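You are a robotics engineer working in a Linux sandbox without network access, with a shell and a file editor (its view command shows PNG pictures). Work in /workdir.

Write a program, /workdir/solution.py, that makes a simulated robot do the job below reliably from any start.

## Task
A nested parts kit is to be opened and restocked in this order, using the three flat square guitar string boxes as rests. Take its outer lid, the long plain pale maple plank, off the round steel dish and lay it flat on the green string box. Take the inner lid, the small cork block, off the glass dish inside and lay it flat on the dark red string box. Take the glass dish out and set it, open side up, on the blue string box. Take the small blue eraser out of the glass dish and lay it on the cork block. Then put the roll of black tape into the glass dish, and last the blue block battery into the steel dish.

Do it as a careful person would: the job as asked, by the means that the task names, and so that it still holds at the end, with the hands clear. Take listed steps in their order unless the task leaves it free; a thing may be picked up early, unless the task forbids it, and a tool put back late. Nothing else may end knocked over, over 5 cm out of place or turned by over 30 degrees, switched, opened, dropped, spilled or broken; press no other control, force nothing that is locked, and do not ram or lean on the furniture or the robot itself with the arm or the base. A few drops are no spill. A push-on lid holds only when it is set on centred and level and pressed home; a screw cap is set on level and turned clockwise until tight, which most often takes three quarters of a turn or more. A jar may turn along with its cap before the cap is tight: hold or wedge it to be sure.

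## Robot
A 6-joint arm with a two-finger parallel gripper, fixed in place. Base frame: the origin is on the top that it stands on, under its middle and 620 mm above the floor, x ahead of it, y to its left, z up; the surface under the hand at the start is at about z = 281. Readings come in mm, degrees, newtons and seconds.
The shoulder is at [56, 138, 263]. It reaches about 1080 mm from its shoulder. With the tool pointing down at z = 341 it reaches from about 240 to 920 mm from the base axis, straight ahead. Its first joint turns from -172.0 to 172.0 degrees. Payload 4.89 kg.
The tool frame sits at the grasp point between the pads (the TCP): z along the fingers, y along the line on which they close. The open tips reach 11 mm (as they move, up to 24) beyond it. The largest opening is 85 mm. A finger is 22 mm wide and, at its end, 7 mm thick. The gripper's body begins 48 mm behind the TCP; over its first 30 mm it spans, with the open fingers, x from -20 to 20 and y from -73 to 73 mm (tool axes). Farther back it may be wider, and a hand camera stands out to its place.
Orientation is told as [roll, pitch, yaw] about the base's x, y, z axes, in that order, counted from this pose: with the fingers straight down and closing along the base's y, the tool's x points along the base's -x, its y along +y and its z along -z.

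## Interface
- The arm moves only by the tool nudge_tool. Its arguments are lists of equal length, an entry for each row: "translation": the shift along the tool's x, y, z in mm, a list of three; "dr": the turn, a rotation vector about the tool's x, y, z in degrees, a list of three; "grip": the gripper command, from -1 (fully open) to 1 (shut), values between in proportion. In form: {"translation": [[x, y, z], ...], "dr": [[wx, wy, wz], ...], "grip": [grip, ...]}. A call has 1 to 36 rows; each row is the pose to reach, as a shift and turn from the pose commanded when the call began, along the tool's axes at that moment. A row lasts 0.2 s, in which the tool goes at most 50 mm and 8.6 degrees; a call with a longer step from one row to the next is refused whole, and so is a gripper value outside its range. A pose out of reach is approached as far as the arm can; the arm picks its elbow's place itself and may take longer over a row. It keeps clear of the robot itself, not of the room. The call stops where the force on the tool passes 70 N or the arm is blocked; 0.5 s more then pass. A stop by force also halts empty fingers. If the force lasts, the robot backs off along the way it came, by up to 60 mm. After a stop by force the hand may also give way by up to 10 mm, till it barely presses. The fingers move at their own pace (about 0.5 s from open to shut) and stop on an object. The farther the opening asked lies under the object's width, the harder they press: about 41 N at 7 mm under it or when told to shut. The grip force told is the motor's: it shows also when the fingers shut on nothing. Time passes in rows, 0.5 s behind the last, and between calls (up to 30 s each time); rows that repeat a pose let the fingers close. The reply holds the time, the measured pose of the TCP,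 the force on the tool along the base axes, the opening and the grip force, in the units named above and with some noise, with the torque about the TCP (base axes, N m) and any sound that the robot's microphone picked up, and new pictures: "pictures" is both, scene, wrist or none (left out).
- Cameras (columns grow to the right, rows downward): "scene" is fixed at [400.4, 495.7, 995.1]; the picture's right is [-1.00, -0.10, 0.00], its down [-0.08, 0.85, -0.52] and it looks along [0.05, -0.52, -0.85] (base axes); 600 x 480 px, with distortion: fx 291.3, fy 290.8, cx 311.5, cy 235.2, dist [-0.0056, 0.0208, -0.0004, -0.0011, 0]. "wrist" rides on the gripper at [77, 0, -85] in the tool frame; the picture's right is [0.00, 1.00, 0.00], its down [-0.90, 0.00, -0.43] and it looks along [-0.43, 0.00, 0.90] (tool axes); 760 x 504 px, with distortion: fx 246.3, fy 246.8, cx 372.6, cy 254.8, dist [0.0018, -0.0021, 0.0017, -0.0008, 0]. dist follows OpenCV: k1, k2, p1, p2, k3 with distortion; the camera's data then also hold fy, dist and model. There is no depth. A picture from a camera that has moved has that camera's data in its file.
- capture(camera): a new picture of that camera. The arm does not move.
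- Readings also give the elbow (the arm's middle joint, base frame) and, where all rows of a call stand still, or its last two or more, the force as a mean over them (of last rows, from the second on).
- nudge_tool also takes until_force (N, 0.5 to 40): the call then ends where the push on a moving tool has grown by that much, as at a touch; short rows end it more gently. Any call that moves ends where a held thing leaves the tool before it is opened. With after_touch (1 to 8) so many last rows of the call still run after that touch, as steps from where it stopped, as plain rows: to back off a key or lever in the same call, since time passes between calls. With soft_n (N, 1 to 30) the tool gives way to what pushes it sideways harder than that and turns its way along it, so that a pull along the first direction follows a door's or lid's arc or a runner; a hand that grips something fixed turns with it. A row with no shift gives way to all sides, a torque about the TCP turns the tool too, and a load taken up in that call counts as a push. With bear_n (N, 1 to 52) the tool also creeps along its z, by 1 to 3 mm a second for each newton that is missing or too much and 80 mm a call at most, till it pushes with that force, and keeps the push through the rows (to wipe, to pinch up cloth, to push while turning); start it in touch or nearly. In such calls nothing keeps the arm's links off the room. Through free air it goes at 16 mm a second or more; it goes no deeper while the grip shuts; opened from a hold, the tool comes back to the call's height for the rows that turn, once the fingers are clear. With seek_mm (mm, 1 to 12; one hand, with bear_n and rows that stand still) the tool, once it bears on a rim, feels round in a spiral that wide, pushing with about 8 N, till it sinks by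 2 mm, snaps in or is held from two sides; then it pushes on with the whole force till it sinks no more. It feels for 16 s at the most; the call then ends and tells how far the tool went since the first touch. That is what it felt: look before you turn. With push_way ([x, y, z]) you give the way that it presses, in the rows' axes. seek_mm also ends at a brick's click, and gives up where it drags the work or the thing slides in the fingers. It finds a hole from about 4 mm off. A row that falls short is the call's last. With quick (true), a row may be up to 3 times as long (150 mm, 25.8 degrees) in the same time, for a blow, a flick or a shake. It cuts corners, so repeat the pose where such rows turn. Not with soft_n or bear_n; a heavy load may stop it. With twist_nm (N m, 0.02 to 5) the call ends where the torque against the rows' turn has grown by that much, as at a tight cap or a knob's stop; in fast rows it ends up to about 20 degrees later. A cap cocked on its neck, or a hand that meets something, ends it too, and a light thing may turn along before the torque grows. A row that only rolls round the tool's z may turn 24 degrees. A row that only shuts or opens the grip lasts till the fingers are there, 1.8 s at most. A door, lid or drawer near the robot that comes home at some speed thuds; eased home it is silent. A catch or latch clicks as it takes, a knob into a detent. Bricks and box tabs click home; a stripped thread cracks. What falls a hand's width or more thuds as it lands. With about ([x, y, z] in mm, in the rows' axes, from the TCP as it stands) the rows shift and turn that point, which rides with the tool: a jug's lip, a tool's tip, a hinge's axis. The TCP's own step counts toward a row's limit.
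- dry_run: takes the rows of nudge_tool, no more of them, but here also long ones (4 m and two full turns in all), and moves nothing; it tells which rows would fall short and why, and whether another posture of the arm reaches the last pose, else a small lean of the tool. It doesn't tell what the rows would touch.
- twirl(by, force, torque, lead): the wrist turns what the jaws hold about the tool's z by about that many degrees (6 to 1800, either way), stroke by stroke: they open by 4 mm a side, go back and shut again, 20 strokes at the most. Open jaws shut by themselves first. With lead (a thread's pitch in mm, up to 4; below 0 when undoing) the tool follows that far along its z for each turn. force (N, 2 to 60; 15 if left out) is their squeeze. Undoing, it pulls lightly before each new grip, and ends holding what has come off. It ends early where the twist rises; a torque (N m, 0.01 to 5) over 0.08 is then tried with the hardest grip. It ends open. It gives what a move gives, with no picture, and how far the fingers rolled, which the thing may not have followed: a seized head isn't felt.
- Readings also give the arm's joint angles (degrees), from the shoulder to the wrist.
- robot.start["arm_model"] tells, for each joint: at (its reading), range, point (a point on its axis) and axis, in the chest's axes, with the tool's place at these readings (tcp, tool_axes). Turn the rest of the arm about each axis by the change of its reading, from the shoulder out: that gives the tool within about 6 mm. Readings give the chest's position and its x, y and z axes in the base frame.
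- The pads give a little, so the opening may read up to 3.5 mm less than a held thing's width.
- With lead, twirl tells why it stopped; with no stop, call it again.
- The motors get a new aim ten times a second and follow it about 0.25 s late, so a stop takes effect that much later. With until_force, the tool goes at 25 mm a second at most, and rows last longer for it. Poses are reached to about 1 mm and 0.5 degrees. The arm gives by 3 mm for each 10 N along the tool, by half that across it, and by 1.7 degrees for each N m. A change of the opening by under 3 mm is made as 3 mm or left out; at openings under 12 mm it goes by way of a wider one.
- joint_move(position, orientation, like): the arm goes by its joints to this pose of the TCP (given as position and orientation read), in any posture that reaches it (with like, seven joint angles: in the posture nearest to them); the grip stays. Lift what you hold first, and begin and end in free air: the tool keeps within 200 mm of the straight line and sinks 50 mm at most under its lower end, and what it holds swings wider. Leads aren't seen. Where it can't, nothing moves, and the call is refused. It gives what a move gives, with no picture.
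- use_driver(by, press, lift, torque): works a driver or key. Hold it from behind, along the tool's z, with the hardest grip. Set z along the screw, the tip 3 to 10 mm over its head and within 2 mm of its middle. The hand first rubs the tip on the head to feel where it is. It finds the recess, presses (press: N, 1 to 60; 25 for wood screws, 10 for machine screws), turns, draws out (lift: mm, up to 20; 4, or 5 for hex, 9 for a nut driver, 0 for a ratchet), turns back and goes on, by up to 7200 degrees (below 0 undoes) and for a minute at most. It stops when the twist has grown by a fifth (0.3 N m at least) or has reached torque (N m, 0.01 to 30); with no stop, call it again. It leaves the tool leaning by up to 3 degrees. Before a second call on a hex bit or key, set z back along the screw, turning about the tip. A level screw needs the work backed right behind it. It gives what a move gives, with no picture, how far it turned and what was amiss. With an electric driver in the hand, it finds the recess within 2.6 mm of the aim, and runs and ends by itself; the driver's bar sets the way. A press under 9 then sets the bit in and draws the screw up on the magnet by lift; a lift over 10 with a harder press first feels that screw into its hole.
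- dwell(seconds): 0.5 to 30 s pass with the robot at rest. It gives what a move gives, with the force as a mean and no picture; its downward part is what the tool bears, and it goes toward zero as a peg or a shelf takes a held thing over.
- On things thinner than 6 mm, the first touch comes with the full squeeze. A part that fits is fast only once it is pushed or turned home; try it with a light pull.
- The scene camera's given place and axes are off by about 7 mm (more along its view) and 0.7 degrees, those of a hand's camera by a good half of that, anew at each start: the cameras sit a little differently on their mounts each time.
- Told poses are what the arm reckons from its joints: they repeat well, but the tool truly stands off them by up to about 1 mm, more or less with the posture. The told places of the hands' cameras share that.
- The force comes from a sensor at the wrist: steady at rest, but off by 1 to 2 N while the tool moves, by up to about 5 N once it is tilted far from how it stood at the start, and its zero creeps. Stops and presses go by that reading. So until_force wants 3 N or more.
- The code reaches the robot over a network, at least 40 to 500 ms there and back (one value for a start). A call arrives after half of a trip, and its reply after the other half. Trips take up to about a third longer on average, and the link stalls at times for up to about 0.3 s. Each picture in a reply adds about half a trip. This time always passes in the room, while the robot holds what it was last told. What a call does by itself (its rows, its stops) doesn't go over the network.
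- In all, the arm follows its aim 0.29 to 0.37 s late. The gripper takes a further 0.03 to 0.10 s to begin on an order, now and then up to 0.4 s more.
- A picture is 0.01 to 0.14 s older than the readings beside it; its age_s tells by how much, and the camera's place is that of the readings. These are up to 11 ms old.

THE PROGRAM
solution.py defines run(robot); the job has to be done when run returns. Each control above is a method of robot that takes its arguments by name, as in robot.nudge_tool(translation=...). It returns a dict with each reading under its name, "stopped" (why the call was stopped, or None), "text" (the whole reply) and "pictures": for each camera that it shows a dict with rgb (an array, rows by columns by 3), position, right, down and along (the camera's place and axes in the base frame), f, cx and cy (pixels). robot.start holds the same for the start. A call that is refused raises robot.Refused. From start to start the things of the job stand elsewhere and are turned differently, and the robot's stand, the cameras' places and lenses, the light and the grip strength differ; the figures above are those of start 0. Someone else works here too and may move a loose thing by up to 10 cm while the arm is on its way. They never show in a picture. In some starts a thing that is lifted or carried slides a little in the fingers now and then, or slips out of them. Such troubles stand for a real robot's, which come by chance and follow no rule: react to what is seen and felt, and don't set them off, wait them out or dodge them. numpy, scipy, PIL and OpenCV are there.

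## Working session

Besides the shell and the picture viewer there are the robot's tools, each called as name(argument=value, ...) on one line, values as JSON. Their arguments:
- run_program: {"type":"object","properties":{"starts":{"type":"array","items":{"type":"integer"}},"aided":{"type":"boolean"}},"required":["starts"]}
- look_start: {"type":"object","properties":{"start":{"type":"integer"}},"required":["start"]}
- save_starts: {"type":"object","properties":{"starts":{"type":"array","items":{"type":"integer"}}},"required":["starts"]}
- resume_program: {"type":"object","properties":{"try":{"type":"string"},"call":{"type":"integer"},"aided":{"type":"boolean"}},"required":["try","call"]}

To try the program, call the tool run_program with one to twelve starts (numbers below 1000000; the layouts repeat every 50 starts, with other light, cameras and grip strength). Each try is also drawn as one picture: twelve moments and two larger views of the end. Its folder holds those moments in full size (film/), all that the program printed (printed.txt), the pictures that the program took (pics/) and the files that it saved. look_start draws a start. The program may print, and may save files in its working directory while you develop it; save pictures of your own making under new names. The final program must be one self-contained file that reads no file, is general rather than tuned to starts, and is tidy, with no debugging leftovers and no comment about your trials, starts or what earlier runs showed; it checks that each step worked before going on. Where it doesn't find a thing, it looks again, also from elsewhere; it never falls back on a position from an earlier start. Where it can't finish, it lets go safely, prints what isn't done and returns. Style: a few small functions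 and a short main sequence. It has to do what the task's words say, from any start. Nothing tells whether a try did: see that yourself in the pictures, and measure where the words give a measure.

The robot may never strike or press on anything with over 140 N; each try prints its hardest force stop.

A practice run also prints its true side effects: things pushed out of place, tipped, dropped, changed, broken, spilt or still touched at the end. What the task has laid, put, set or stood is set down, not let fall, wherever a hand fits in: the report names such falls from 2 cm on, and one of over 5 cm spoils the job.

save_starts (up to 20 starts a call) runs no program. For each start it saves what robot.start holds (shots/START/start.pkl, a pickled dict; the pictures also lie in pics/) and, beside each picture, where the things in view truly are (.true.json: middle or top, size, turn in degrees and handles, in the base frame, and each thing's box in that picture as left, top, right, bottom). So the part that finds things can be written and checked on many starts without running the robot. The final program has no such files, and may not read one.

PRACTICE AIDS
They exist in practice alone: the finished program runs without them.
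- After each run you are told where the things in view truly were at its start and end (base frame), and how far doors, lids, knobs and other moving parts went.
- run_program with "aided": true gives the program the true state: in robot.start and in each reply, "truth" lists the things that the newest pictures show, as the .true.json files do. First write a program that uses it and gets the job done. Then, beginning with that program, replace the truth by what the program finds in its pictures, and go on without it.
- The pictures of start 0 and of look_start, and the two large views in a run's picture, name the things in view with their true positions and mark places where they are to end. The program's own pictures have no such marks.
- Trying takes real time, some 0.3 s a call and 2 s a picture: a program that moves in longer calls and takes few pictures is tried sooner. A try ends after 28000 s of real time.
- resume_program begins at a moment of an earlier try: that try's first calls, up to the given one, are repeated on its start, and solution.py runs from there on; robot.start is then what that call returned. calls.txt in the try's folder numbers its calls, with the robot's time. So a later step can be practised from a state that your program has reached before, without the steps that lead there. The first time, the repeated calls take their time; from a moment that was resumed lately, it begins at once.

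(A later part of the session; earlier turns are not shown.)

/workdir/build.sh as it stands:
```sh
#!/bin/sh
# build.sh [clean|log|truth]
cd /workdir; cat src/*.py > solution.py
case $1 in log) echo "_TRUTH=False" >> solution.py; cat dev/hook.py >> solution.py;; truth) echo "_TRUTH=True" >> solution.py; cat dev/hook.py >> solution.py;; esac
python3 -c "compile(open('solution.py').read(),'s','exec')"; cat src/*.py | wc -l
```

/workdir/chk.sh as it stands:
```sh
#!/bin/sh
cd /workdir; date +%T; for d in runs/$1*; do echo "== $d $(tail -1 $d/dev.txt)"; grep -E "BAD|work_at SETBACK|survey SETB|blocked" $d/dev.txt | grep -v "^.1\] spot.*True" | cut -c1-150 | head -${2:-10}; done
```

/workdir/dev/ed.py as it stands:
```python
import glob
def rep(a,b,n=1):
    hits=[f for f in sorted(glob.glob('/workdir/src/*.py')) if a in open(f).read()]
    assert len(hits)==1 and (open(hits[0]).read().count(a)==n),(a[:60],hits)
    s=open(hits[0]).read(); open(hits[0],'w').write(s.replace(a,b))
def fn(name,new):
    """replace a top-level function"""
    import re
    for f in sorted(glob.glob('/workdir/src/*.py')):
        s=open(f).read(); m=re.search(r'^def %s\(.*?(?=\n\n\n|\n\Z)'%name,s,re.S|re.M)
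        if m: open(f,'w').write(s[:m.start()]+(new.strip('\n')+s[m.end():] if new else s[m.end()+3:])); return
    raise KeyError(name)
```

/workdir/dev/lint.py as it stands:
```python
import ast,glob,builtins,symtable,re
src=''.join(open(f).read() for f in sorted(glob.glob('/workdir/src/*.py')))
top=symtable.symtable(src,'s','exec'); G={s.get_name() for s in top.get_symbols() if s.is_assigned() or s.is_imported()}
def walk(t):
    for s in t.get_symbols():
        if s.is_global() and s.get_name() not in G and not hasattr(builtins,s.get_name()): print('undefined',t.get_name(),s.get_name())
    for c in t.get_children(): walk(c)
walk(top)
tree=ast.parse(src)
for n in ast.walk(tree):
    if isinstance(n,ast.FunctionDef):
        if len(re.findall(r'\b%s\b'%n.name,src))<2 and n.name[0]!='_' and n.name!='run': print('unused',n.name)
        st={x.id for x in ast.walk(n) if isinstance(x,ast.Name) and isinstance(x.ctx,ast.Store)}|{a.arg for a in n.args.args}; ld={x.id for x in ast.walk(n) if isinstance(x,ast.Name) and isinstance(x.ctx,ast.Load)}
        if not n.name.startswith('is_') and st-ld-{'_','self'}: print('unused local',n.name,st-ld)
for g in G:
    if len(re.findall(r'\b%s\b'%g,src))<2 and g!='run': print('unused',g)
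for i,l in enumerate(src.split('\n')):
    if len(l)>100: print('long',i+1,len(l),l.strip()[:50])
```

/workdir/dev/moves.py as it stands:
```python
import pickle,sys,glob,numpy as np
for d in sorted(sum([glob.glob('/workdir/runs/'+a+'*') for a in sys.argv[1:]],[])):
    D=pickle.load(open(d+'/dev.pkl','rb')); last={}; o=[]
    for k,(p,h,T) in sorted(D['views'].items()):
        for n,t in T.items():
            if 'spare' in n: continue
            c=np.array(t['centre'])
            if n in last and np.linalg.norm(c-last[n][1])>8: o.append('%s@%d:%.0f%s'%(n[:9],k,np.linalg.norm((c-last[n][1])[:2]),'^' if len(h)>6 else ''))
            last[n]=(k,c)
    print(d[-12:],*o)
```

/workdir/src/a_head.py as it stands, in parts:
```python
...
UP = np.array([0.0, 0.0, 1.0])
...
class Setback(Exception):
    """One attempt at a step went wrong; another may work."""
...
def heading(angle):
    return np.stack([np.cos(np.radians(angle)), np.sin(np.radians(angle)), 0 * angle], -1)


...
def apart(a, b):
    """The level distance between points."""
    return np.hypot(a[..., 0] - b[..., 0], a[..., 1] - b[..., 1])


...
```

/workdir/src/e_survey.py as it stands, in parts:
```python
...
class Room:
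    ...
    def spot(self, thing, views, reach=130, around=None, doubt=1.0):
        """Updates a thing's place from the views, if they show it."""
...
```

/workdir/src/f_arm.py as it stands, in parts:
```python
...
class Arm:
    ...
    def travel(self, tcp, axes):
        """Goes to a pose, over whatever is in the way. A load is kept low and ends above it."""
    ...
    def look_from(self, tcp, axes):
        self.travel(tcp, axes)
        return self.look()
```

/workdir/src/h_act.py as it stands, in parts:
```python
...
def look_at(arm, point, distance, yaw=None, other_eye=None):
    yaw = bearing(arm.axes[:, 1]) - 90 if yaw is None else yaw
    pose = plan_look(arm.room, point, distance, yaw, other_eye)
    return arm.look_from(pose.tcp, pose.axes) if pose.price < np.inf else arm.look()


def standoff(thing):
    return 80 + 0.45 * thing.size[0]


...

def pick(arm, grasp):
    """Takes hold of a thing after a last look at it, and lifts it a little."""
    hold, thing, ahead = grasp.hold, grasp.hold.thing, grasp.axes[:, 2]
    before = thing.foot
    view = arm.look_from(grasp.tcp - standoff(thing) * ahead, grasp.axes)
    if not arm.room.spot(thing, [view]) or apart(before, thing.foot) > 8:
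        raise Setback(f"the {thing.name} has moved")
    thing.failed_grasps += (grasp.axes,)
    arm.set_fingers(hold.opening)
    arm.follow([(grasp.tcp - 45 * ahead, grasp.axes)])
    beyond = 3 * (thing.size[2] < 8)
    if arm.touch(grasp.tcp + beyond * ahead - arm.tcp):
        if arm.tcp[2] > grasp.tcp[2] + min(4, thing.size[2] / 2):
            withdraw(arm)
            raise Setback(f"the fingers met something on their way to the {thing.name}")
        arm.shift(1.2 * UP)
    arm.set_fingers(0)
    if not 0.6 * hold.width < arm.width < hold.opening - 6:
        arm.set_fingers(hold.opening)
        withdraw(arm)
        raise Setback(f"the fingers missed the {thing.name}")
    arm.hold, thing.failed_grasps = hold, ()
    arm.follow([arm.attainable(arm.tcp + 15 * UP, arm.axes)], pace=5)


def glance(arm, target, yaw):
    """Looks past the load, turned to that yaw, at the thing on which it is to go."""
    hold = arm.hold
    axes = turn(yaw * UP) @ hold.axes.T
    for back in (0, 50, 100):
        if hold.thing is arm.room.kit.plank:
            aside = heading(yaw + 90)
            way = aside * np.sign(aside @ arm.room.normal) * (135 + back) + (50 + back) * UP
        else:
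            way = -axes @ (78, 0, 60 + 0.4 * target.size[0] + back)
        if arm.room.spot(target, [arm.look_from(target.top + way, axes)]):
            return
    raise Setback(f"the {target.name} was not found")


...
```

run_program(starts=[31,34,35,2,15,50,51,83,20,9,77,10], aided=true)

```text
start 31: the program ran to its end; ended at 382 s after 207 calls; force stops 0; side effects: none; picture: runs/017_start31/film.png
truly, at the start (base frame, mm): maple blank middle [680.0, 200.0, 342.0], turned 180.0 degrees; green string box middle [539.0, 72.0, 286.0], turned -86.0 degrees; red string box middle [721.0, 409.0, 286.0], turned -55.0 degrees; glass dish middle [680.0, 200.0, 307.0], turned 180.0 degrees; blue string box middle [488.0, 232.0, 286.0], turned -88.0 degrees; black insulating tape middle [886.0, 33.0, 290.0], turned -107.0 degrees; block battery middle [1101.0, -16.0, 305.0], turned 116.0 degrees; steel parts dish middle [680.0, 200.0, 302.0], turned 180.0 degrees; kitchen scale tare button middle [305.0, 86.0, 300.0], slid to -0.0 (shut 0.0, open 2.0); kitchen scale middle [360.0, 0.0, 290.0], turned 180.0 degrees; lab beaker middle [515.0, -70.0, 329.0], turned 180.0 degrees
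truly, at the end (base frame, mm): maple blank middle [583.0, 38.0, 301.0], turned 135.0 degrees; green string box middle [570.0, 51.0, 285.0], turned -92.0 degrees; cork sanding block middle [723.0, 409.0, 296.0], turned -165.0 degrees; red string box middle [721.0, 409.0, 286.0], turned -55.0 degrees; glass dish middle [680.0, 200.0, 307.0], turned 180.0 degrees; blue string box middle [488.0, 232.0, 286.0], turned -88.0 degrees; blue fret eraser middle [680.0, 200.0, 301.0], turned 180.0 degrees; black insulating tape middle [886.0, 33.0, 290.0], turned -107.0 degrees; block battery middle [1101.0, -16.0, 305.0], turned 116.0 degrees; steel parts dish middle [680.0, 200.0, 302.0], turned 180.0 degrees; lab beaker middle [515.0, -70.0, 329.0], turned 180.0 degrees; spare control knob middle [920.0, 100.0, 288.0], turned 180.0 degrees; yellow polishing cloth middle [907.0, 297.0, 283.0], its own corners [[967.0, 387.0, 282.0], [815.0, 357.0, 283.0], [853.0, 209.0, 284.0], [999.0, 237.0, 283.0]], 97% lying open; spare control knob middle [960.0, 88.0, 288.0], turned 180.0 degrees; spare control knob middle [1000.0, 100.0, 288.0], turned 180.0 degrees; kitchen scale middle [360.0, 0.0, 290.0], turned 180.0 degrees
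truly, parts that move: kitchen scale tare button slides from 0 (shut) to 2 (open) mm: -0 at the start, -0 to -0 on the way, -0 at the end; white jig wire turns from -8 (shut) to 22 (open) degrees: 12 at the start, 12 to 12 on the way, 12 at the end; red pliers handle turns from 0 (shut) to 32 (open) degrees: -0 at the start, -0 to -0 on the way, -0 at the end
Setback: the glass dish has moved.
Setback: the glass dish has moved.
Setback: the glass dish has moved.
Setback: the glass dish has moved.
Setback: the glass dish has moved.
Setback: the glass dish has moved.
Setback: the glass dish has moved.
Setback: the glass dish has moved.
Setback: the glass dish has moved.
Setback: the glass dish has moved.
Setback: the glass dish has moved.
Setback: the glass dish has moved.
Setback: the glass dish has moved.
Setback: the glass dish has moved.
Not done: the glass dish was not seen to rest on the blue box.
Not done: the eraser was not seen to rest on the cork block.
Not done: the tape was not seen to rest on the glass dish.
Not done: the battery was not seen to rest on the steel dish.

start 34: the program ran to its end; ended at 437 s after 215 calls; force stops 0; side effects: none; picture: runs/017_start34/film.png
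truly, at the start (base frame, mm): maple blank middle [680.0, 200.0, 342.0], turned 180.0 degrees; green string box middle [519.0, 58.0, 286.0], turned 93.0 degrees; red string box middle [731.0, 402.0, 286.0], turned 164.0 degrees; glass dish middle [680.0, 200.0, 307.0], turned 180.0 degrees; blue string box middle [605.0, 341.0, 286.0], turned 2.0 degrees; black insulating tape middle [943.0, 34.0, 290.0], turned -172.0 degrees; block battery middle [1098.0, 198.0, 305.0], turned -143.0 degrees; steel parts dish middle [680.0, 200.0, 302.0], turned 180.0 degrees; kitchen scale tare button middle [305.0, 86.0, 300.0], slid to -0.0 (shut 0.0, open 2.0); kitchen scale middle [360.0, 0.0, 290.0], turned 180.0 degrees
truly, at the end (base frame, mm): maple blank middle [532.0, 67.0, 301.0], turned 126.0 degrees; green string box middle [519.0, 58.0, 285.0], turned 93.0 degrees; cork sanding block middle [731.0, 402.0, 296.0], turned -165.0 degrees; red string box middle [731.0, 402.0, 286.0], turned 164.0 degrees; glass dish middle [604.0, 339.0, 302.0], turned -165.0 degrees; blue string box middle [605.0, 341.0, 286.0], turned 2.0 degrees; blue fret eraser middle [731.0, 402.0, 304.0], turned -165.0 degrees; black insulating tape middle [606.0, 344.0, 303.0], turned -137.0 degrees; block battery middle [640.0, 206.0, 319.0], turned -40.0 degrees; steel parts dish middle [636.0, 208.0, 302.0], turned 165.0 degrees; yellow polishing cloth middle [907.0, 297.0, 283.0], its own corners [[967.0, 387.0, 282.0], [815.0, 357.0, 283.0], [853.0, 209.0, 284.0], [999.0, 237.0, 283.0]], 97% lying open; lab beaker middle [515.0, -70.0, 329.0], turned 180.0 degrees; kitchen scale tare button middle [305.0, 86.0, 300.0], slid to -0.0 (shut 0.0, open 2.0); spare control knob middle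 [920.0, 100.0, 288.0], turned 180.0 degrees
truly, parts that move: kitchen scale tare button slides from 0 (shut) to 2 (open) mm: -0 at the start, -0 to -0 on the way, -0 at the end; white jig wire turns from -8 (shut) to 22 (open) degrees: 12 at the start, 12 to 12 on the way, 12 at the end; red pliers handle turns from 0 (shut) to 32 (open) degrees: -0 at the start, -0 to -0 on the way, -0 at the end

start 35: the program ran to its end; ended at 445 s after 224 calls; force stops 0; side effects: none; picture: runs/017_start35/film.png
truly, at the start (base frame, mm): maple blank middle [680.0, 150.0, 342.0], turned 180.0 degrees; green string box middle [737.0, -41.0, 286.0], turned 159.0 degrees; red string box middle [504.0, 359.0, 286.0], turned 179.0 degrees; glass dish middle [680.0, 150.0, 307.0], turned 180.0 degrees; blue string box middle [471.0, 150.0, 286.0], turned 31.0 degrees; black insulating tape middle [864.0, 78.0, 290.0], turned -17.0 degrees; block battery middle [1100.0, 159.0, 305.0], turned -98.0 degrees; steel parts dish middle [680.0, 150.0, 302.0], turned 180.0 degrees; lab beaker middle [515.0, -120.0, 329.0], turned 180.0 degrees; kitchen scale middle [360.0, -50.0, 290.0], turned 180.0 degrees; kitchen scale tare button middle [305.0, 36.0, 300.0], slid to -0.0 (shut 0.0, open 2.0)
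truly, at the end (base frame, mm): maple blank middle [738.0, -39.0, 301.0], turned 171.0 degrees; green string box middle [737.0, -41.0, 285.0], turned 159.0 degrees; cork sanding block middle [505.0, 359.0, 296.0], turned -165.0 degrees; red string box middle [504.0, 359.0, 286.0], turned 179.0 degrees; glass dish middle [472.0, 148.0, 302.0], turned -180.0 degrees; blue string box middle [471.0, 150.0, 286.0], turned 31.0 degrees; blue fret eraser middle [505.0, 360.0, 304.0], turned -180.0 degrees; black insulating tape middle [473.0, 152.0, 303.0], turned -20.0 degrees; block battery middle [682.0, 150.0, 319.0], turned -89.0 degrees; steel parts dish middle [680.0, 150.0, 302.0], turned 180.0 degrees; kitchen scale tare button middle [305.0, 36.0, 300.0], slid to -0.0 (shut 0.0, open 2.0); kitchen scale middle [360.0, -50.0, 290.0], turned 180.0 degrees; lab beaker middle [515.0, -120.0, 329.0], turned 180.0 degrees
truly, parts that move: kitchen scale tare button slides from 0 (shut) to 2 (open) mm: -0 at the start, -0 to -0 on the way, -0 at the end; red pliers handle turns from 0 (shut) to 32 (open) degrees: -0 at the start, -0 to -0 on the way, -0 at the end; white jig wire turns from -8 (shut) to 22 (open) degrees: 12 at the start, 12 to 12 on the way, 12 at the end
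Setback: the glass dish has moved.
Setback: the glass dish has moved.

start 2: the program ran to its end; ended at 440 s after 214 calls; force stops 0; side effects: none; picture: runs/017_start2/film.png
truly, at the start (base frame, mm): maple blank middle [680.0, 200.0, 342.0], turned 180.0 degrees; green string box middle [744.0, -61.0, 286.0], turned 163.0 degrees; red string box middle [718.0, 381.0, 286.0], turned 116.0 degrees; glass dish middle [680.0, 200.0, 307.0], turned 180.0 degrees; blue string box middle [371.0, 373.0, 286.0], turned -10.0 degrees; black insulating tape middle [788.0, 67.0, 290.0], turned -31.0 degrees; block battery middle [1002.0, 36.0, 305.0], turned 179.0 degrees; steel parts dish middle [680.0, 200.0, 302.0], turned 180.0 degrees; lab beaker middle [515.0, -70.0, 329.0], turned 180.0 degrees; kitchen scale middle [360.0, 0.0, 290.0], turned 180.0 degrees; kitchen scale tare button middle [305.0, 86.0, 300.0], slid to -0.0 (shut 0.0, open 2.0)
truly, at the end (base frame, mm): maple blank middle [748.0, -43.0, 301.0], turned 162.0 degrees; green string box middle [744.0, -61.0, 285.0], turned 163.0 degrees; cork sanding block middle [719.0, 380.0, 296.0], turned -165.0 degrees; red string box middle [718.0, 381.0, 286.0], turned 116.0 degrees; glass dish middle [372.0, 372.0, 302.0], turned -165.0 degrees; blue string box middle [371.0, 373.0, 286.0], turned -10.0 degrees; blue fret eraser middle [719.0, 380.0, 304.0], turned -166.0 degrees; black insulating tape middle [373.0, 367.0, 303.0], turned -2.0 degrees; block battery middle [678.0, 198.0, 319.0], turned 175.0 degrees; steel parts dish middle [680.0, 200.0, 302.0], turned 180.0 degrees
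truly, parts that move: kitchen scale tare button slides from 0 (shut) to 2 (open) mm: -0 at the start, -0 to -0 on the way, -0 at the end; red pliers handle turns from 0 (shut) to 32 (open) degrees: -0 at the start, -0 to -0 on the way, -0 at the end; white jig wire turns from -8 (shut) to 22 (open) degrees: 12 at the start, 12 to 12 on the way, 12 at the end

start 15: the program ran to its end; ended at 463 s after 213 calls; force stops 0; side effects: none; picture: runs/017_start15/film.png
truly, at the start (base frame, mm): maple blank middle [680.0, 200.0, 342.0], turned 180.0 degrees; green string box middle [909.0, -38.0, 286.0], turned 3.0 degrees; red string box middle [668.0, 362.0, 286.0], turned 155.0 degrees; glass dish middle [680.0, 200.0, 307.0], turned 180.0 degrees; blue string box middle [527.0, 213.0, 286.0], turned -25.0 degrees; black insulating tape middle [807.0, 80.0, 290.0], turned -109.0 degrees; block battery middle [960.0, 142.0, 305.0], turned -100.0 degrees; steel parts dish middle [680.0, 200.0, 302.0], turned 180.0 degrees; kitchen scale tare button middle [305.0, 86.0, 300.0], slid to -0.0 (shut 0.0, open 2.0); kitchen scale middle [360.0, 0.0, 290.0], turned 180.0 degrees; lab beaker middle [515.0, -70.0, 329.0], turned 180.0 degrees
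truly, at the end (base frame, mm): maple blank middle [909.0, -32.0, 301.0], turned -162.0 degrees; cork sanding block middle [669.0, 362.0, 296.0], turned -165.0 degrees; red string box middle [668.0, 362.0, 286.0], turned 155.0 degrees; glass dish middle [529.0, 213.0, 302.0], turned 179.0 degrees; blue string box middle [527.0, 213.0, 286.0], turned -25.0 degrees; blue fret eraser middle [669.0, 362.0, 304.0], turned 179.0 degrees; black insulating tape middle [529.0, 210.0, 303.0], turned -109.0 degrees; block battery middle [677.0, 200.0, 319.0], turned -91.0 degrees; steel parts dish middle [680.0, 200.0, 302.0], turned 180.0 degrees; kitchen scale tare button middle [305.0, 86.0, 300.0], slid to -0.0 (shut 0.0, open 2.0); lab beaker middle [515.0, -70.0, 329.0], turned 180.0 degrees; yellow polishing cloth middle [907.0, 297.0, 283.0], its own corners [[966.0, 387.0, 282.0], [815.0, 358.0, 283.0], [853.0, 210.0, 284.0], [999.0, 237.0, 283.0]], 97% lying open; kitchen scale middle [360.0, 0.0, 290.0], turned 180.0 degrees
truly, parts that move: kitchen scale tare button slides from 0 (shut) to 2 (open) mm: -0 at the start, -0 to -0 on the way, -0 at the end; white jig wire turns from -8 (shut) to 22 (open) degrees: 12 at the start, 12 to 12 on the way, 12 at the end; red pliers handle turns from 0 (shut) to 32 (open) degrees: -0 at the start, -0 to -0 on the way, -0 at the end

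start 50: the program ran to its end; ended at 465 s after 236 calls; force stops 0; side effects: none; picture: runs/017_start50/film.png
truly, at the start (base frame, mm): maple blank middle [680.0, 200.0, 342.0], turned 180.0 degrees; green string box middle [630.0, -80.0, 286.0], turned -71.0 degrees; red string box middle [679.0, 380.0, 286.0], turned 57.0 degrees; glass dish middle [680.0, 200.0, 307.0], turned 180.0 degrees; blue string box middle [516.0, 406.0, 286.0], turned -61.0 degrees; black insulating tape middle [743.0, 39.0, 290.0], turned -18.0 degrees; block battery middle [946.0, 12.0, 305.0], turned 71.0 degrees; steel parts dish middle [680.0, 200.0, 302.0], turned 180.0 degrees; lab beaker middle [515.0, -70.0, 329.0], turned 180.0 degrees; kitchen scale middle [360.0, 0.0, 290.0], turned 180.0 degrees; kitchen scale tare button middle [305.0, 86.0, 300.0], slid to -0.0 (shut 0.0, open 2.0)
truly, at the end (base frame, mm): maple blank middle [632.0, -30.0, 301.0], turned 153.0 degrees; green string box middle [630.0, -40.0, 285.0], turned -69.0 degrees; cork sanding block middle [681.0, 381.0, 296.0], turned -166.0 degrees; red string box middle [679.0, 380.0, 286.0], turned 57.0 degrees; glass dish middle [517.0, 405.0, 302.0], turned -120.0 degrees; blue string box middle [516.0, 406.0, 286.0], turned -61.0 degrees; blue fret eraser middle [680.0, 381.0, 304.0], turned -151.0 degrees; black insulating tape middle [518.0, 401.0, 303.0], turned -3.0 degrees; steel parts dish middle [680.0, 200.0, 302.0], turned 180.0 degrees
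truly, parts that move: kitchen scale tare button slides from 0 (shut) to 2 (open) mm: -0 at the start, -0 to -0 on the way, -0 at the end; white jig wire turns from -8 (shut) to 22 (open) degrees: 12 at the start, 12 to 12 on the way, 12 at the end; red pliers handle turns from 0 (shut) to 32 (open) degrees: -0 at the start, -0 to -0 on the way, -0 at the end

start 51: the program ran to its end; ended at 586 s after 285 calls; force stops 0; side effects: none; picture: runs/017_start51/film.png
truly, at the start (base frame, mm): maple blank middle [680.0, 200.0, 342.0], turned 180.0 degrees; green string box middle [670.0, -92.0, 286.0], turned 87.0 degrees; red string box middle [729.0, 389.0, 286.0], turned -103.0 degrees; glass dish middle [680.0, 200.0, 307.0], turned 180.0 degrees; blue string box middle [478.0, 260.0, 286.0], turned -131.0 degrees; black insulating tape middle [792.0, -47.0, 290.0], turned 78.0 degrees; block battery middle [962.0, -33.0, 305.0], turned 35.0 degrees; steel parts dish middle [680.0, 200.0, 302.0], turned 180.0 degrees; lab beaker middle [515.0, -70.0, 329.0], turned 180.0 degrees; kitchen scale middle [360.0, 0.0, 290.0], turned 180.0 degrees; kitchen scale tare button middle [305.0, 86.0, 300.0], slid to -0.0 (shut 0.0, open 2.0)
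truly, at the end (base frame, mm): maple blank middle [671.0, -35.0, 301.0], turned 156.0 degrees; green string box middle [670.0, -52.0, 285.0], turned 87.0 degrees; cork sanding block middle [730.0, 389.0, 296.0], turned -165.0 degrees; red string box middle [729.0, 389.0, 286.0], turned -103.0 degrees; glass dish middle [479.0, 260.0, 302.0], turned -151.0 degrees; blue string box middle [478.0, 260.0, 286.0], turned -131.0 degrees; blue fret eraser middle [730.0, 389.0, 304.0], turned -151.0 degrees; black insulating tape middle [478.0, 265.0, 303.0], turned 153.0 degrees; block battery middle [681.0, 199.0, 319.0], turned 93.0 degrees; steel parts dish middle [680.0, 200.0, 302.0], turned 180.0 degrees; kitchen scale tare button middle [305.0, 86.0, 300.0], slid to -0.0 (shut 0.0, open 2.0); kitchen scale middle [360.0, 0.0, 290.0], turned 180.0 degrees; lab beaker middle [515.0, -70.0, 329.0], turned 180.0 degrees
truly, parts that move: kitchen scale tare button slides from 0 (shut) to 2 (open) mm: -0 at the start, -0 to -0 on the way, -0 at the end; red pliers handle turns from 0 (shut) to 32 (open) degrees: -0 at the start, -0 to -0 on the way, -0 at the end; white jig wire turns from -8 (shut) to 22 (open) degrees: 12 at the start, 12 to 12 on the way, 12 at the end
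Setback: the glass dish has moved.
Setback: the glass dish has moved.
Setback: the glass dish has moved.
Setback: the glass dish has moved.

start 83: the program ran to its end; ended at 478 s after 236 calls; force stops 0; side effects: none; picture: runs/017_start83/film.png
truly, at the start (base frame, mm): maple blank middle [680.0, 200.0, 342.0], turned 180.0 degrees; green string box middle [874.0, -62.0, 286.0], turned -57.0 degrees; red string box middle [666.0, 353.0, 286.0], turned -107.0 degrees; glass dish middle [680.0, 200.0, 307.0], turned 180.0 degrees; blue string box middle [518.0, 228.0, 286.0], turned 126.0 degrees; black insulating tape middle [862.0, 119.0, 290.0], turned 82.0 degrees; block battery middle [1001.0, -8.0, 305.0], turned -177.0 degrees; steel parts dish middle [680.0, 200.0, 302.0], turned 180.0 degrees; lab beaker middle [515.0, -70.0, 329.0], turned 180.0 degrees; kitchen scale middle [360.0, 0.0, 290.0], turned 180.0 degrees; kitchen scale tare button middle [305.0, 86.0, 300.0], slid to -0.0 (shut 0.0, open 2.0)
truly, at the end (base frame, mm): maple blank middle [844.0, -39.0, 301.0], turned 159.0 degrees; cork sanding block middle [667.0, 353.0, 296.0], turned -165.0 degrees; red string box middle [666.0, 353.0, 286.0], turned -107.0 degrees; glass dish middle [521.0, 226.0, 302.0], turned -166.0 degrees; blue string box middle [518.0, 228.0, 286.0], turned 126.0 degrees; blue fret eraser middle [667.0, 353.0, 304.0], turned -165.0 degrees; black insulating tape middle [519.0, 231.0, 303.0], turned 107.0 degrees; block battery middle [681.0, 200.0, 319.0], turned -178.0 degrees; steel parts dish middle [680.0, 200.0, 302.0], turned 180.0 degrees; kitchen scale tare button middle [305.0, 86.0, 300.0], slid to -0.0 (shut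 0.0, open 2.0); yellow polishing cloth middle [907.0, 297.0, 283.0], its own corners [[967.0, 387.0, 282.0], [815.0, 357.0, 283.0], [853.0, 209.0, 284.0], [999.0, 237.0, 283.0]], 97% lying open; lab beaker middle [515.0, -70.0, 329.0], turned 180.0 degrees; kitchen scale middle [360.0, 0.0, 290.0], turned 180.0 degrees
truly, parts that move: kitchen scale tare button slides from 0 (shut) to 2 (open) mm: -0 at the start, -0 to -0 on the way, -0 at the end; white jig wire turns from -8 (shut) to 22 (open) degrees: 12 at the start, 12 to 12 on the way, 12 at the end; red pliers handle turns from 0 (shut) to 32 (open) degrees: -0 at the start, -0 to -0 on the way, -0 at the end

start 20: the program ran to its end; ended at 437 s after 212 calls; force stops 0; side effects: none; picture: runs/017_start20/film.png
truly, at the start (base frame, mm): maple blank middle [250.0, -680.0, 342.0], turned 90.0 degrees; green string box middle [-8.0, -805.0, 286.0], turned -97.0 degrees; red string box middle [418.0, -718.0, 286.0], turned 34.0 degrees; glass dish middle [250.0, -680.0, 307.0], turned 90.0 degrees; blue string box middle [243.0, -492.0, 286.0], turned -120.0 degrees; black insulating tape middle [196.0, -809.0, 290.0], turned -101.0 degrees; block battery middle [91.0, -931.0, 305.0], turned 151.0 degrees; steel parts dish middle [250.0, -680.0, 302.0], turned 90.0 degrees
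truly, at the end (base frame, mm): maple blank middle [11.0, -806.0, 301.0], turned 81.0 degrees; green string box middle [-8.0, -805.0, 286.0], turned -97.0 degrees; cork sanding block middle [418.0, -720.0, 296.0], turned 90.0 degrees; red string box middle [418.0, -718.0, 286.0], turned 34.0 degrees; glass dish middle [241.0, -493.0, 302.0], turned 90.0 degrees; blue string box middle [243.0, -492.0, 286.0], turned -120.0 degrees; blue fret eraser middle [418.0, -721.0, 304.0], turned 104.0 degrees; black insulating tape middle [238.0, -493.0, 303.0], turned -102.0 degrees; block battery middle [249.0, -680.0, 319.0], turned -180.0 degrees; steel parts dish middle [250.0, -680.0, 302.0], turned 90.0 degrees; kitchen scale tare button middle [136.0, -305.0, 300.0], slid to -0.0 (shut 0.0, open 2.0); kitchen scale middle [50.0, -360.0, 290.0], turned 90.0 degrees; lab beaker middle [-20.0, -515.0, 329.0], turned 90.0 degrees
truly, parts that move: kitchen scale tare button slides from 0 (shut) to 2 (open) mm: -0 at the start, -0 to -0 on the way, -0 at the end; red pliers handle turns from 0 (shut) to 32 (open) degrees: -0 at the start, -0 to -0 on the way, -0 at the end; white jig wire turns from -8 (shut) to 22 (open) degrees: 12 at the start, 12 to 12 on the way, 12 at the end

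start 9: the program ran to its end; ended at 510 s after 212 calls; force stops 0; side effects: none; picture: runs/017_start9/film.png
truly, at the start (base frame, mm): maple blank middle [680.0, 200.0, 342.0], turned 180.0 degrees; green string box middle [744.0, -13.0, 286.0], turned -66.0 degrees; red string box middle [679.0, 383.0, 286.0], turned -116.0 degrees; glass dish middle [680.0, 200.0, 307.0], turned 180.0 degrees; blue string box middle [477.0, 290.0, 286.0], turned 24.0 degrees; black insulating tape middle [917.0, 16.0, 290.0], turned -75.0 degrees; block battery middle [931.0, 176.0, 305.0], turned -129.0 degrees; steel parts dish middle [680.0, 200.0, 302.0], turned 180.0 degrees; kitchen scale tare button middle [305.0, 86.0, 300.0], slid to -0.0 (shut 0.0, open 2.0); kitchen scale middle [360.0, 0.0, 290.0], turned 180.0 degrees; lab beaker middle [515.0, -70.0, 329.0], turned 180.0 degrees
truly, at the end (base frame, mm): maple blank middle [746.0, -12.0, 301.0], turned 153.0 degrees; green string box middle [744.0, -13.0, 285.0], turned -66.0 degrees; cork sanding block middle [681.0, 384.0, 296.0], turned -165.0 degrees; red string box middle [679.0, 383.0, 286.0], turned -116.0 degrees; glass dish middle [478.0, 290.0, 302.0], turned -151.0 degrees; blue string box middle [477.0, 290.0, 286.0], turned 24.0 degrees; blue fret eraser middle [681.0, 385.0, 304.0], turned -150.0 degrees; black insulating tape middle [480.0, 287.0, 303.0], turned -31.0 degrees; block battery middle [681.0, 200.0, 319.0], turned -99.0 degrees; steel parts dish middle [680.0, 200.0, 302.0], turned 180.0 degrees; kitchen scale tare button middle [305.0, 86.0, 300.0], slid to -0.0 (shut 0.0, open 2.0); lab beaker middle [515.0, -70.0, 329.0], turned 180.0 degrees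; yellow polishing cloth middle [907.0, 297.0, 283.0], its own corners [[967.0, 387.0, 282.0], [815.0, 357.0, 283.0], [853.0, 209.0, 284.0], [999.0, 237.0, 283.0]], 97% lying open; kitchen scale middle [360.0, 0.0, 290.0], turned 180.0 degrees
truly, parts that move: kitchen scale tare button slides from 0 (shut) to 2 (open) mm: -0 at the start, -0 to -0 on the way, -0 at the end; white jig wire turns from -8 (shut) to 22 (open) degrees: 12 at the start, 12 to 12 on the way, 12 at the end; red pliers handle turns from 0 (shut) to 32 (open) degrees: -0 at the start, -0 to -0 on the way, -0 at the end

start 77: the program ran to its end; ended at 531 s after 229 calls; force stops 0; side effects: none; picture: runs/017_start77/film.png
truly, at the start (base frame, mm): maple blank middle [680.0, 200.0, 342.0], turned 180.0 degrees; green string box middle [717.0, -31.0, 286.0], turned -115.0 degrees; red string box middle [726.0, 390.0, 286.0], turned 47.0 degrees; glass dish middle [680.0, 200.0, 307.0], turned 180.0 degrees; blue string box middle [545.0, 407.0, 286.0], turned -92.0 degrees; black insulating tape middle [845.0, -20.0, 290.0], turned 86.0 degrees; block battery middle [1078.0, 214.0, 305.0], turned 62.0 degrees; steel parts dish middle [680.0, 200.0, 302.0], turned 180.0 degrees; lab beaker middle [515.0, -70.0, 329.0], turned 180.0 degrees; kitchen scale middle [360.0, 0.0, 290.0], turned 180.0 degrees; kitchen scale tare button middle [305.0, 86.0, 300.0], slid to -0.0 (shut 0.0, open 2.0)
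truly, at the end (base frame, mm): maple blank middle [715.0, -27.0, 301.0], turned 150.0 degrees; green string box middle [717.0, -31.0, 285.0], turned -115.0 degrees; cork sanding block middle [726.0, 390.0, 296.0], turned -180.0 degrees; red string box middle [726.0, 390.0, 286.0], turned 47.0 degrees; glass dish middle [546.0, 405.0, 302.0], turned -120.0 degrees; blue string box middle [545.0, 407.0, 286.0], turned -92.0 degrees; blue fret eraser middle [726.0, 389.0, 304.0], turned -149.0 degrees; black insulating tape middle [546.0, 409.0, 303.0], turned 115.0 degrees; block battery middle [680.0, 200.0, 319.0], turned 63.0 degrees; steel parts dish middle [680.0, 200.0, 302.0], turned 180.0 degrees; kitchen scale tare button middle [305.0, 86.0, 300.0], slid to -0.0 (shut 0.0, open 2.0)
truly, parts that move: kitchen scale tare button slides from 0 (shut) to 2 (open) mm: -0 at the start, -0 to -0 on the way, -0 at the end; red pliers handle turns from 0 (shut) to 32 (open) degrees: -0 at the start, -0 to -0 on the way, -0 at the end; white jig wire turns from -8 (shut) to 22 (open) degrees: 12 at the start, 12 to 12 on the way, 12 at the end

start 10: the program ran to its end; ended at 486 s after 248 calls; force stops 0; side effects: none; picture: runs/017_start10/film.png
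truly, at the start (base frame, mm): maple blank middle [680.0, 200.0, 342.0], turned 180.0 degrees; green string box middle [702.0, -41.0, 286.0], turned 111.0 degrees; red string box middle [521.0, 305.0, 286.0], turned -95.0 degrees; glass dish middle [680.0, 200.0, 307.0], turned 180.0 degrees; blue string box middle [366.0, 331.0, 286.0], turned 150.0 degrees; black insulating tape middle [829.0, 96.0, 290.0], turned 43.0 degrees; block battery middle [930.0, 12.0, 305.0], turned -75.0 degrees; steel parts dish middle [680.0, 200.0, 302.0], turned 180.0 degrees; lab beaker middle [515.0, -70.0, 329.0], turned 180.0 degrees; kitchen scale middle [360.0, 0.0, 290.0], turned 180.0 degrees; kitchen scale tare button middle [305.0, 86.0, 300.0], slid to -0.0 (shut 0.0, open 2.0)
truly, at the end (base frame, mm): maple blank middle [705.0, -40.0, 301.0], turned 160.0 degrees; green string box middle [702.0, -41.0, 285.0], turned 112.0 degrees; cork sanding block middle [522.0, 305.0, 296.0], turned -165.0 degrees; red string box middle [521.0, 305.0, 286.0], turned -95.0 degrees; glass dish middle [367.0, 329.0, 302.0], turned -134.0 degrees; blue string box middle [366.0, 331.0, 286.0], turned 150.0 degrees; blue fret eraser middle [522.0, 304.0, 304.0], turned -149.0 degrees; black insulating tape middle [367.0, 333.0, 303.0], turned 68.0 degrees; block battery middle [682.0, 199.0, 319.0], turned 2.0 degrees; steel parts dish middle [680.0, 200.0, 302.0], turned 180.0 degrees; kitchen scale tare button middle [305.0, 86.0, 300.0], slid to -0.0 (shut 0.0, open 2.0); kitchen scale middle [360.0, 0.0, 290.0], turned 180.0 degrees
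truly, parts that move: kitchen scale tare button slides from 0 (shut) to 2 (open) mm: -0 at the start, -0 to -0 on the way, -0 at the end; red pliers handle turns from 0 (shut) to 32 (open) degrees: -0 at the start, -0 to -0 on the way, -0 at the end; white jig wire turns from -8 (shut) to 22 (open) degrees: 12 at the start, 12 to 12 on the way, 12 at the end
Setback: the glass dish has moved.
Setback: the glass dish has moved.
Setback: the glass dish has moved.
Setback: the glass dish has moved.
Setback: the glass dish has moved.
Setback: the glass dish has moved.
```

```bash
cd /workdir && ./chk.sh 017 60 | grep -v "has moved" | awk '/^==/{n=0} n++<4' | cut -c1-135; grep -E "battery" runs/017_start50/dev.txt | tail -3 | cut -c1-150; grep "spot steel" runs/017_start34/dev.txt | cut -c1-120; python3 dev/moves.py 017_start34; cat dev/vw.py
```

```text
02:05:19
== runs/017_start10 [248] end clock 486.2 real 1007
[104] spot glass dish 1 False 0.07 [680.2 201.  295.7] 0 (84, 84, 24) err [-0.8 -0.   0.7] yaw 0 tilt 0 BAD
[110] spot glass dish 1 False 0.10 [680.4 201.  295.7] 0 (84, 84, 24) err [-0.6 -0.   0.7] yaw 0 tilt 0 BAD
[116] spot glass dish 1 False 0.13 [680.4 201.  295.7] 0 (84, 84, 24) err [-0.6 -0.   0.7] yaw 0 tilt 0 BAD
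== runs/017_start15 [213] end clock 463.1 real 935
== runs/017_start2 [214] end clock 440.3 real 902
[1] spot red box 1 False 0.36 None 0 (100, 100, 9) BAD
== runs/017_start20 [212] end clock 436.6 real 952
== runs/017_start31 [207] end clock 381.6 real 846
[128] spot glass dish 1 False 0.07 [679.5 201.2 294.6] 0 (84, 84, 24) err [-0.5  1.2 -0.4] yaw 0 tilt 0 BAD
[134] spot glass dish 1 False 0.13 [679.3 201.6 294.6] 0 (84, 84, 24) err [-0.7  1.6 -0.4] yaw 0 tilt 0 BAD
[140] spot glass dish 1 False 0.14 [678.9 201.4 294.6] 0 (84, 84, 24) err [-1.1  1.4 -0.4] yaw 0 tilt 0 BAD
== runs/017_start34 [215] end clock 436.5 real 913
[1] spot red box 1 False 0.33 None 0 (100, 100, 9) BAD
[3] spot red box 1 True 0.70 [733.4 395.6 281. ] 73 (100, 100, 9) err [ 2.4 -6.4  0. ] yaw -1 tilt 0 BAD
== runs/017_start35 [224] end clock 445.4 real 917
[104] spot glass dish 1 False 0.12 [680.7 151.6 294.7] -0 (84, 84, 24) err [ 0.7  0.6 -0.3] yaw 0 tilt 0 BAD
[110] spot glass dish 1 False 0.11 [680.7 151.6 294.7] 0 (84, 84, 24) err [ 0.7  0.6 -0.3] yaw 0 tilt 0 BAD
[186] spot battery 1 True 0.62 [1104.   160.1  280.7] 88 (26, 17, 45) err [ 4.   1.1 -0.3] yaw 6 tilt 0 BAD
== runs/017_start50 [236] end clock 464.5 real 966
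== runs/017_start51 [285] end clock 585.9 real 1203
[153] spot glass dish 1 False 0.14 [681.1 200.2 294.8] 0 (84, 84, 24) err [ 0.1  0.2 -0.2] yaw 0 tilt 0 BAD
[159] spot glass dish 1 False 0.14 [680.3 200.4 294.8] 0 (84, 84, 24) err [-0.7  0.4 -0.2] yaw 0 tilt 0 BAD
[165] spot glass dish 1 False 0.12 [680.5 200.4 294.8] 0 (84, 84, 24) err [-0.5  0.4 -0.2] yaw 0 tilt 0 BAD
== runs/017_start77 [229] end clock 531.0 real 1050
== runs/017_start83 [236] end clock 478.1 real 931
== runs/017_start9 [212] end clock 509.6 real 1030
[211] work_at battery False (74.1s)
[215] spot battery 2 True 0.69 [679.5 200.5 294.2] 87 (26, 17, 45) err [-0.5  0.5 -0.8] yaw 2 tilt 0
[215] work_at battery True (10.8s)
[50] spot steel dish 20 True 0.60 [679.6 198.2 280.9] 0 (148, 148, 42) err [-0.4 -1.8 -0.1] yaw 0 tilt 0
[184] spot steel dish 1 True 0.78 [638.5 207.3 280.9] 0 (148, 148, 42) err [-1.5  0.3 -0.1] yaw 0 tilt 0
[194] spot steel dish 2 True 1.01 [636.1 208.3 280.9] 0 (148, 148, 42) err [ 0.1  0.3 -0.1] yaw 0 tilt 0
/017_start34 maple bla@67:83^ maple bla@75:118 cork sand@90:234^ cork sand@98:53 glass dis@113:200^ blue fret@113:199^ glass dis@121:89 blue fret@121:89 blue fret@137:191^ blue fret@145:52 black ins@161:401^ black ins@169:72 block bat@184:379^ steel par@184:41^ block bat@192:88
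import sys; args=sys.argv[1:]; sys.argv=sys.argv[:1]
from ev import *
ims=[]
for a in args:
    r,call,name=a.split(':'); d=glob.glob('/workdir/runs/'+r.replace('_','_start'))[0]; D,view=load(d)
    s=[s for s in D['spots'] if s['call']==int(call) and name in s['name']][0]; room,th=setup(D,s)
    vs=[view(k,s['mount']) for k in s['views']]; sc,f=room.match(th,vs,s['reach']); t=s['truth']
    tr=S.replace(th,foot=np.array([*t['centre'][:2],t['foot_top_z'][0]]),yaw=t['yaw']) if t else th
    for v in vs[:2]:
        x,y=v.project(tr.hull()); cx,cy=x.mean(),y.mean(); rad=max(np.ptp(x),np.ptp(y))*.75+8; k=130/rad
        M=np.float32([[k,0,130-k*cx],[0,k,130-k*cy]]); W=lambda im:cv2.warpAffine(np.ascontiguousarray(im),M,(260,260))
        g=lambda z:cv2.cvtColor(W(np.clip(np.nan_to_num(z,nan=128),0,255).astype('u1')),cv2.COLOR_GRAY2BGR)
        L=g(v.likeness(th.colour)*255)
        for o,c in ((tr,(0,200,0)),(f,(0,0,255))):
            for px,py in zip(*v.project(o.edges()[0]@S.turn(o.yaw*S.UP).T+o.foot)): cv2.circle(L,(int(k*(px-cx)+130),int(k*(py-cy)+130)),1,c,-1)
        im=W(v.picture['rgb'][:,:,::-1]); cv2.putText(im,a+' %.2f'%sc,(2,14),0,.45,(255,255,255),1)
        ims+=[im,L]+([g(128+v.colour[...,0]*600),g(v.colour[...,1]*170),g(200+v.colour[...,2]*80)] if os.environ.get('CH') else [])
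mont(ims,5 if os.environ.get('CH') else 6)
```

```bash
cd /workdir/dev && CH=1 python3 vw.py 017_10:104:glass 017_31:128:glass 017_31:140:glass 017_35:104:glass 017_51:153:glass; grep -h "spot glass" ../runs/017*/dev.txt | awk '{print $5, $7}' | sort | awk '{a[$1]=a[$1]" "$2} END{for(k in a) print k, substr(a[k],1,200)}'
```

```text
1  0.07 0.07 0.07 0.07 0.10 0.10 0.11 0.11 0.11 0.12 0.12 0.12 0.12 0.12 0.12 0.12 0.13 0.13 0.13 0.13 0.13 0.13 0.14 0.14 0.14 0.14 0.15 0.17 0.17 0.17 0.17 0.18 0.20 0.21 0.24 0.25 0.26 0.39 0.41 0.41
2  0.28 0.29 0.29 0.30 0.30 0.30 0.30 0.31 0.31 0.32 0.32 0.32 0.32 0.32 0.33 0.33 0.33 0.33 0.33 0.33 0.33 0.33 0.33 0.33 0.33 0.33 0.33 0.33 0.33 0.34 0.34 0.34 0.34 0.34 0.34 0.34 0.34 0.35 0.35 0.35
```

View /workdir/m.png

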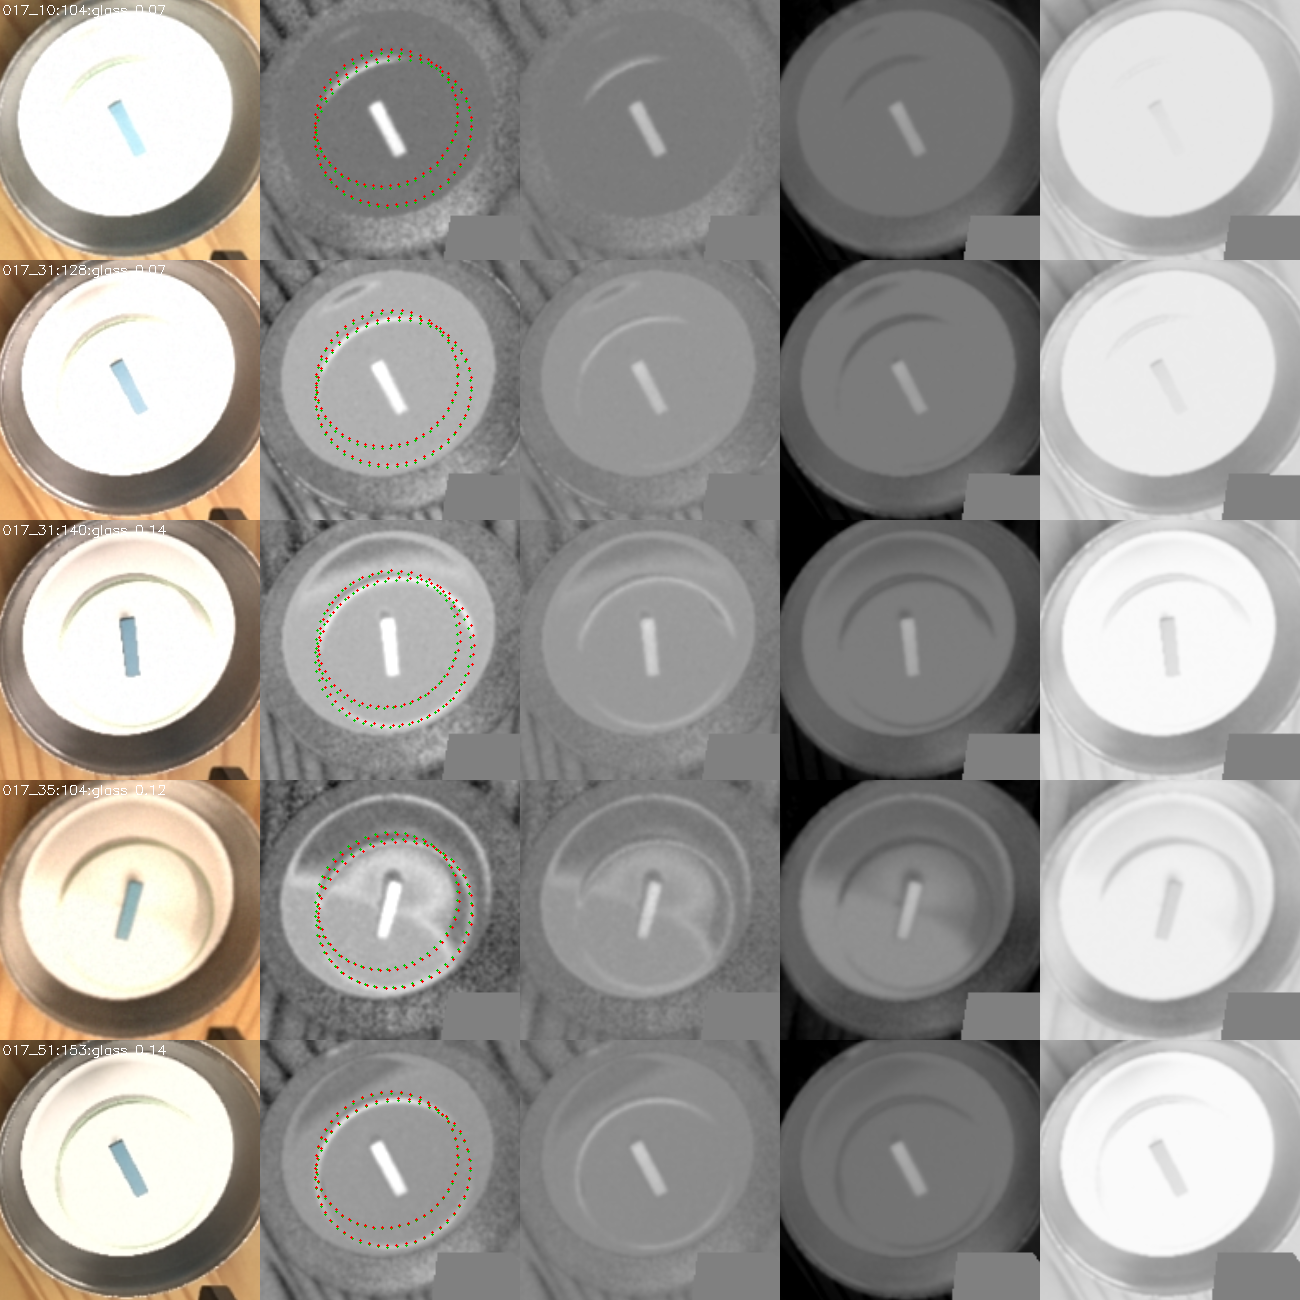

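```bash
cd /workdir/dev && cat > e6.py <<'E'
from ed import *
rep('''def pick(arm, grasp):
    """Takes hold of a thing after a last look at it, and lifts it a little."""
    hold, thing, ahead = grasp.hold, grasp.hold.thing, grasp.axes[:, 2]
    before = thing.foot
    view = arm.look_from(grasp.tcp - standoff(thing) * ahead, grasp.axes)
    if not arm.room.spot(thing, [view]) or apart(before, thing.foot) > 8:
        raise Setback(f"the {thing.name} has moved")
''','''def approach(arm, grasp):
    """Brings the hand before a thing and looks whether it is still there; against glare,
    also from aside."""
    thing = grasp.hold.thing
    before, hover = thing.foot, grasp.tcp - standoff(thing) * grasp.axes[:, 2]
    view = arm.look_from(hover, grasp.axes)
    seen = arm.room.spot(thing, [view])
    if not seen:
        aside = look_at(arm, thing.top, standoff(thing), other_eye=view.eye)
        seen = arm.room.spot(thing, [view, aside])
        arm.travel(hover, grasp.axes)
    if not seen or apart(before, thing.foot) > 8:
        raise Setback(f"the {thing.name} has moved")


def pick(arm, grasp):
    """Takes hold of a thing and lifts it a little."""
    hold, thing, ahead = grasp.hold, grasp.hold.thing, grasp.axes[:, 2]
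    approach(arm, grasp)
''')
rep('''    for back in (0, 50, 100):
        if hold.thing is arm.room.kit.plank:''','''    for side, back in ((0, 0), (70, 40), (-70, 40), (0, 110)):
        if hold.thing is arm.room.kit.plank:''')
rep('''way = aside * np.sign(aside @ arm.room.normal) * (135 + back) + (50 + back) * UP''','''way = (aside * np.sign(aside @ arm.room.normal) * (135 + back) + side * heading(yaw)
                   + (50 + back) * UP)''')
rep("(78, 0, 60 + 0.4","(78, side, 60 + 0.4")
E
python3 e6.py; cd ..; python3 dev/lint.py | grep -v long; ./build.sh log; for d in runs/017*; do grep "spot glass dish 1" $d/dev.txt | tail -1 | awk '{printf "%s ",$7}'; done; echo; grep -h -A7 "plan_move battery" runs/017_start{34,35,77}/dev.txt | grep -E "plan_move|nudge 3 " | cut -c1-120; grep -h -E "plan_move maple|slide" runs/017_start{31,34}/dev.txt | cut -c1-190
```

```text
undefined top self
unused wrap
unused wrap
1205
0.44 0.43 0.41 0.44 0.13 0.39 0.45 0.42 0.42 0.45 0.44 0.41 
[175] plan_move battery>steel dish []: 78 [1084.4  196.8  317.6] lean 54 spin 163  | 82 [668.6 188.6 331.8] lean 54 spin
[178]    nudge 3  [1012.6, 175.6, 370.9] [9.8, 53.6, -151.0] F [-1.0, 1.7, 0.2] w 39.1  
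[179]    nudge 3  [1049.5, 186.5, 344.1] [10.8, 53.7, -150.7] F [-1.0, 0.6, 0.2] w 39.1  
[181]    nudge 3  [1084.8, 196.9, 318.2] [10.8, 53.8, -150.7] F [-0.8, 1.1, 1.7] w 17.7  
[184] plan_move battery>steel dish []: 64 [1085.   159.7  323.8] lean 48 spin 1  | 65 [664.2 151.1 337.8] lean 48 spin 6
[187]    nudge 3  [1016.3, 159.2, 385.1] [0.2, -48.0, -0.1] F [-1.5, -2.9, 0.6] w 48.4  
[188]    nudge 3  [1051.7, 159.3, 354.0] [-0.3, -47.6, 0.8] F [-0.8, -2.8, 0.5] w 48.4  
[190]    nudge 3  [1085.3, 160.2, 324.5] [-0.4, -47.7, 0.8] F [-1.6, -2.4, 0.7] w 26.8  
[189] plan_move battery>steel dish []: 70 [1064.2  218.2  322. ] lean 48 spin 12  | 71 [664.2 203.4 336. ] lean 48 spin 
[192]    nudge 3  [996.5, 229.6, 382.4] [0.3, -48.2, -10.3] F [-1.4, 0.2, 2.7] w 48.5  
[193]    nudge 3  [1031.4, 223.7, 352.1] [0.3, -48.2, -10.3] F [-1.9, 1.1, 2.6] w 48.5  
[195]    nudge 3  [1064.1, 218.6, 322.8] [-0.2, -47.9, -9.9] F [-2.2, 0.7, 2.8] w 30.5  
[56] plan_move maple plank>green box []: none | none (1.9s)
[56] plan_move maple plank>green box [40.0, 0]: 0 [678.4 200.5 351.5] lean 0 spin 6  | 51 [583.7  42.8 311.7] lean 2 spin 33 -> [583.2  42.3 289.6] -42 (1.3s)
[64] slide done (37.1s)
[80] plan_move maple plank>green box []: 0 [679.5 201.3 351.5] lean 0 spin 6  | 18 [581.6  43.8 310.5] lean 0 spin 32 -> [581.6  43.8 289.6] -42 (1.0s)
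[80] plan_move maple plank>green box []: 0 [679.5 201.3 351.5] lean 0 spin 6  | 18 [581.6  43.8 310.5] lean 0 spin 32 -> [581.6  43.8 289.6] -42 (0.9s)
[58] plan_move maple plank>green box []: 0 [680.2 199.1 351.8] lean 0 spin 6  | 17 [533.   64.5 310.8] lean 0 spin 46 -> [533.   64.5 289.9] -54 (1.0s)
[58] plan_move maple plank>green box []: 0 [680.2 199.1 351.8] lean 0 spin 6  | 17 [533.   64.5 310.8] lean 0 spin 46 -> [533.   64.5 289.9] -54 (1.0s)
```

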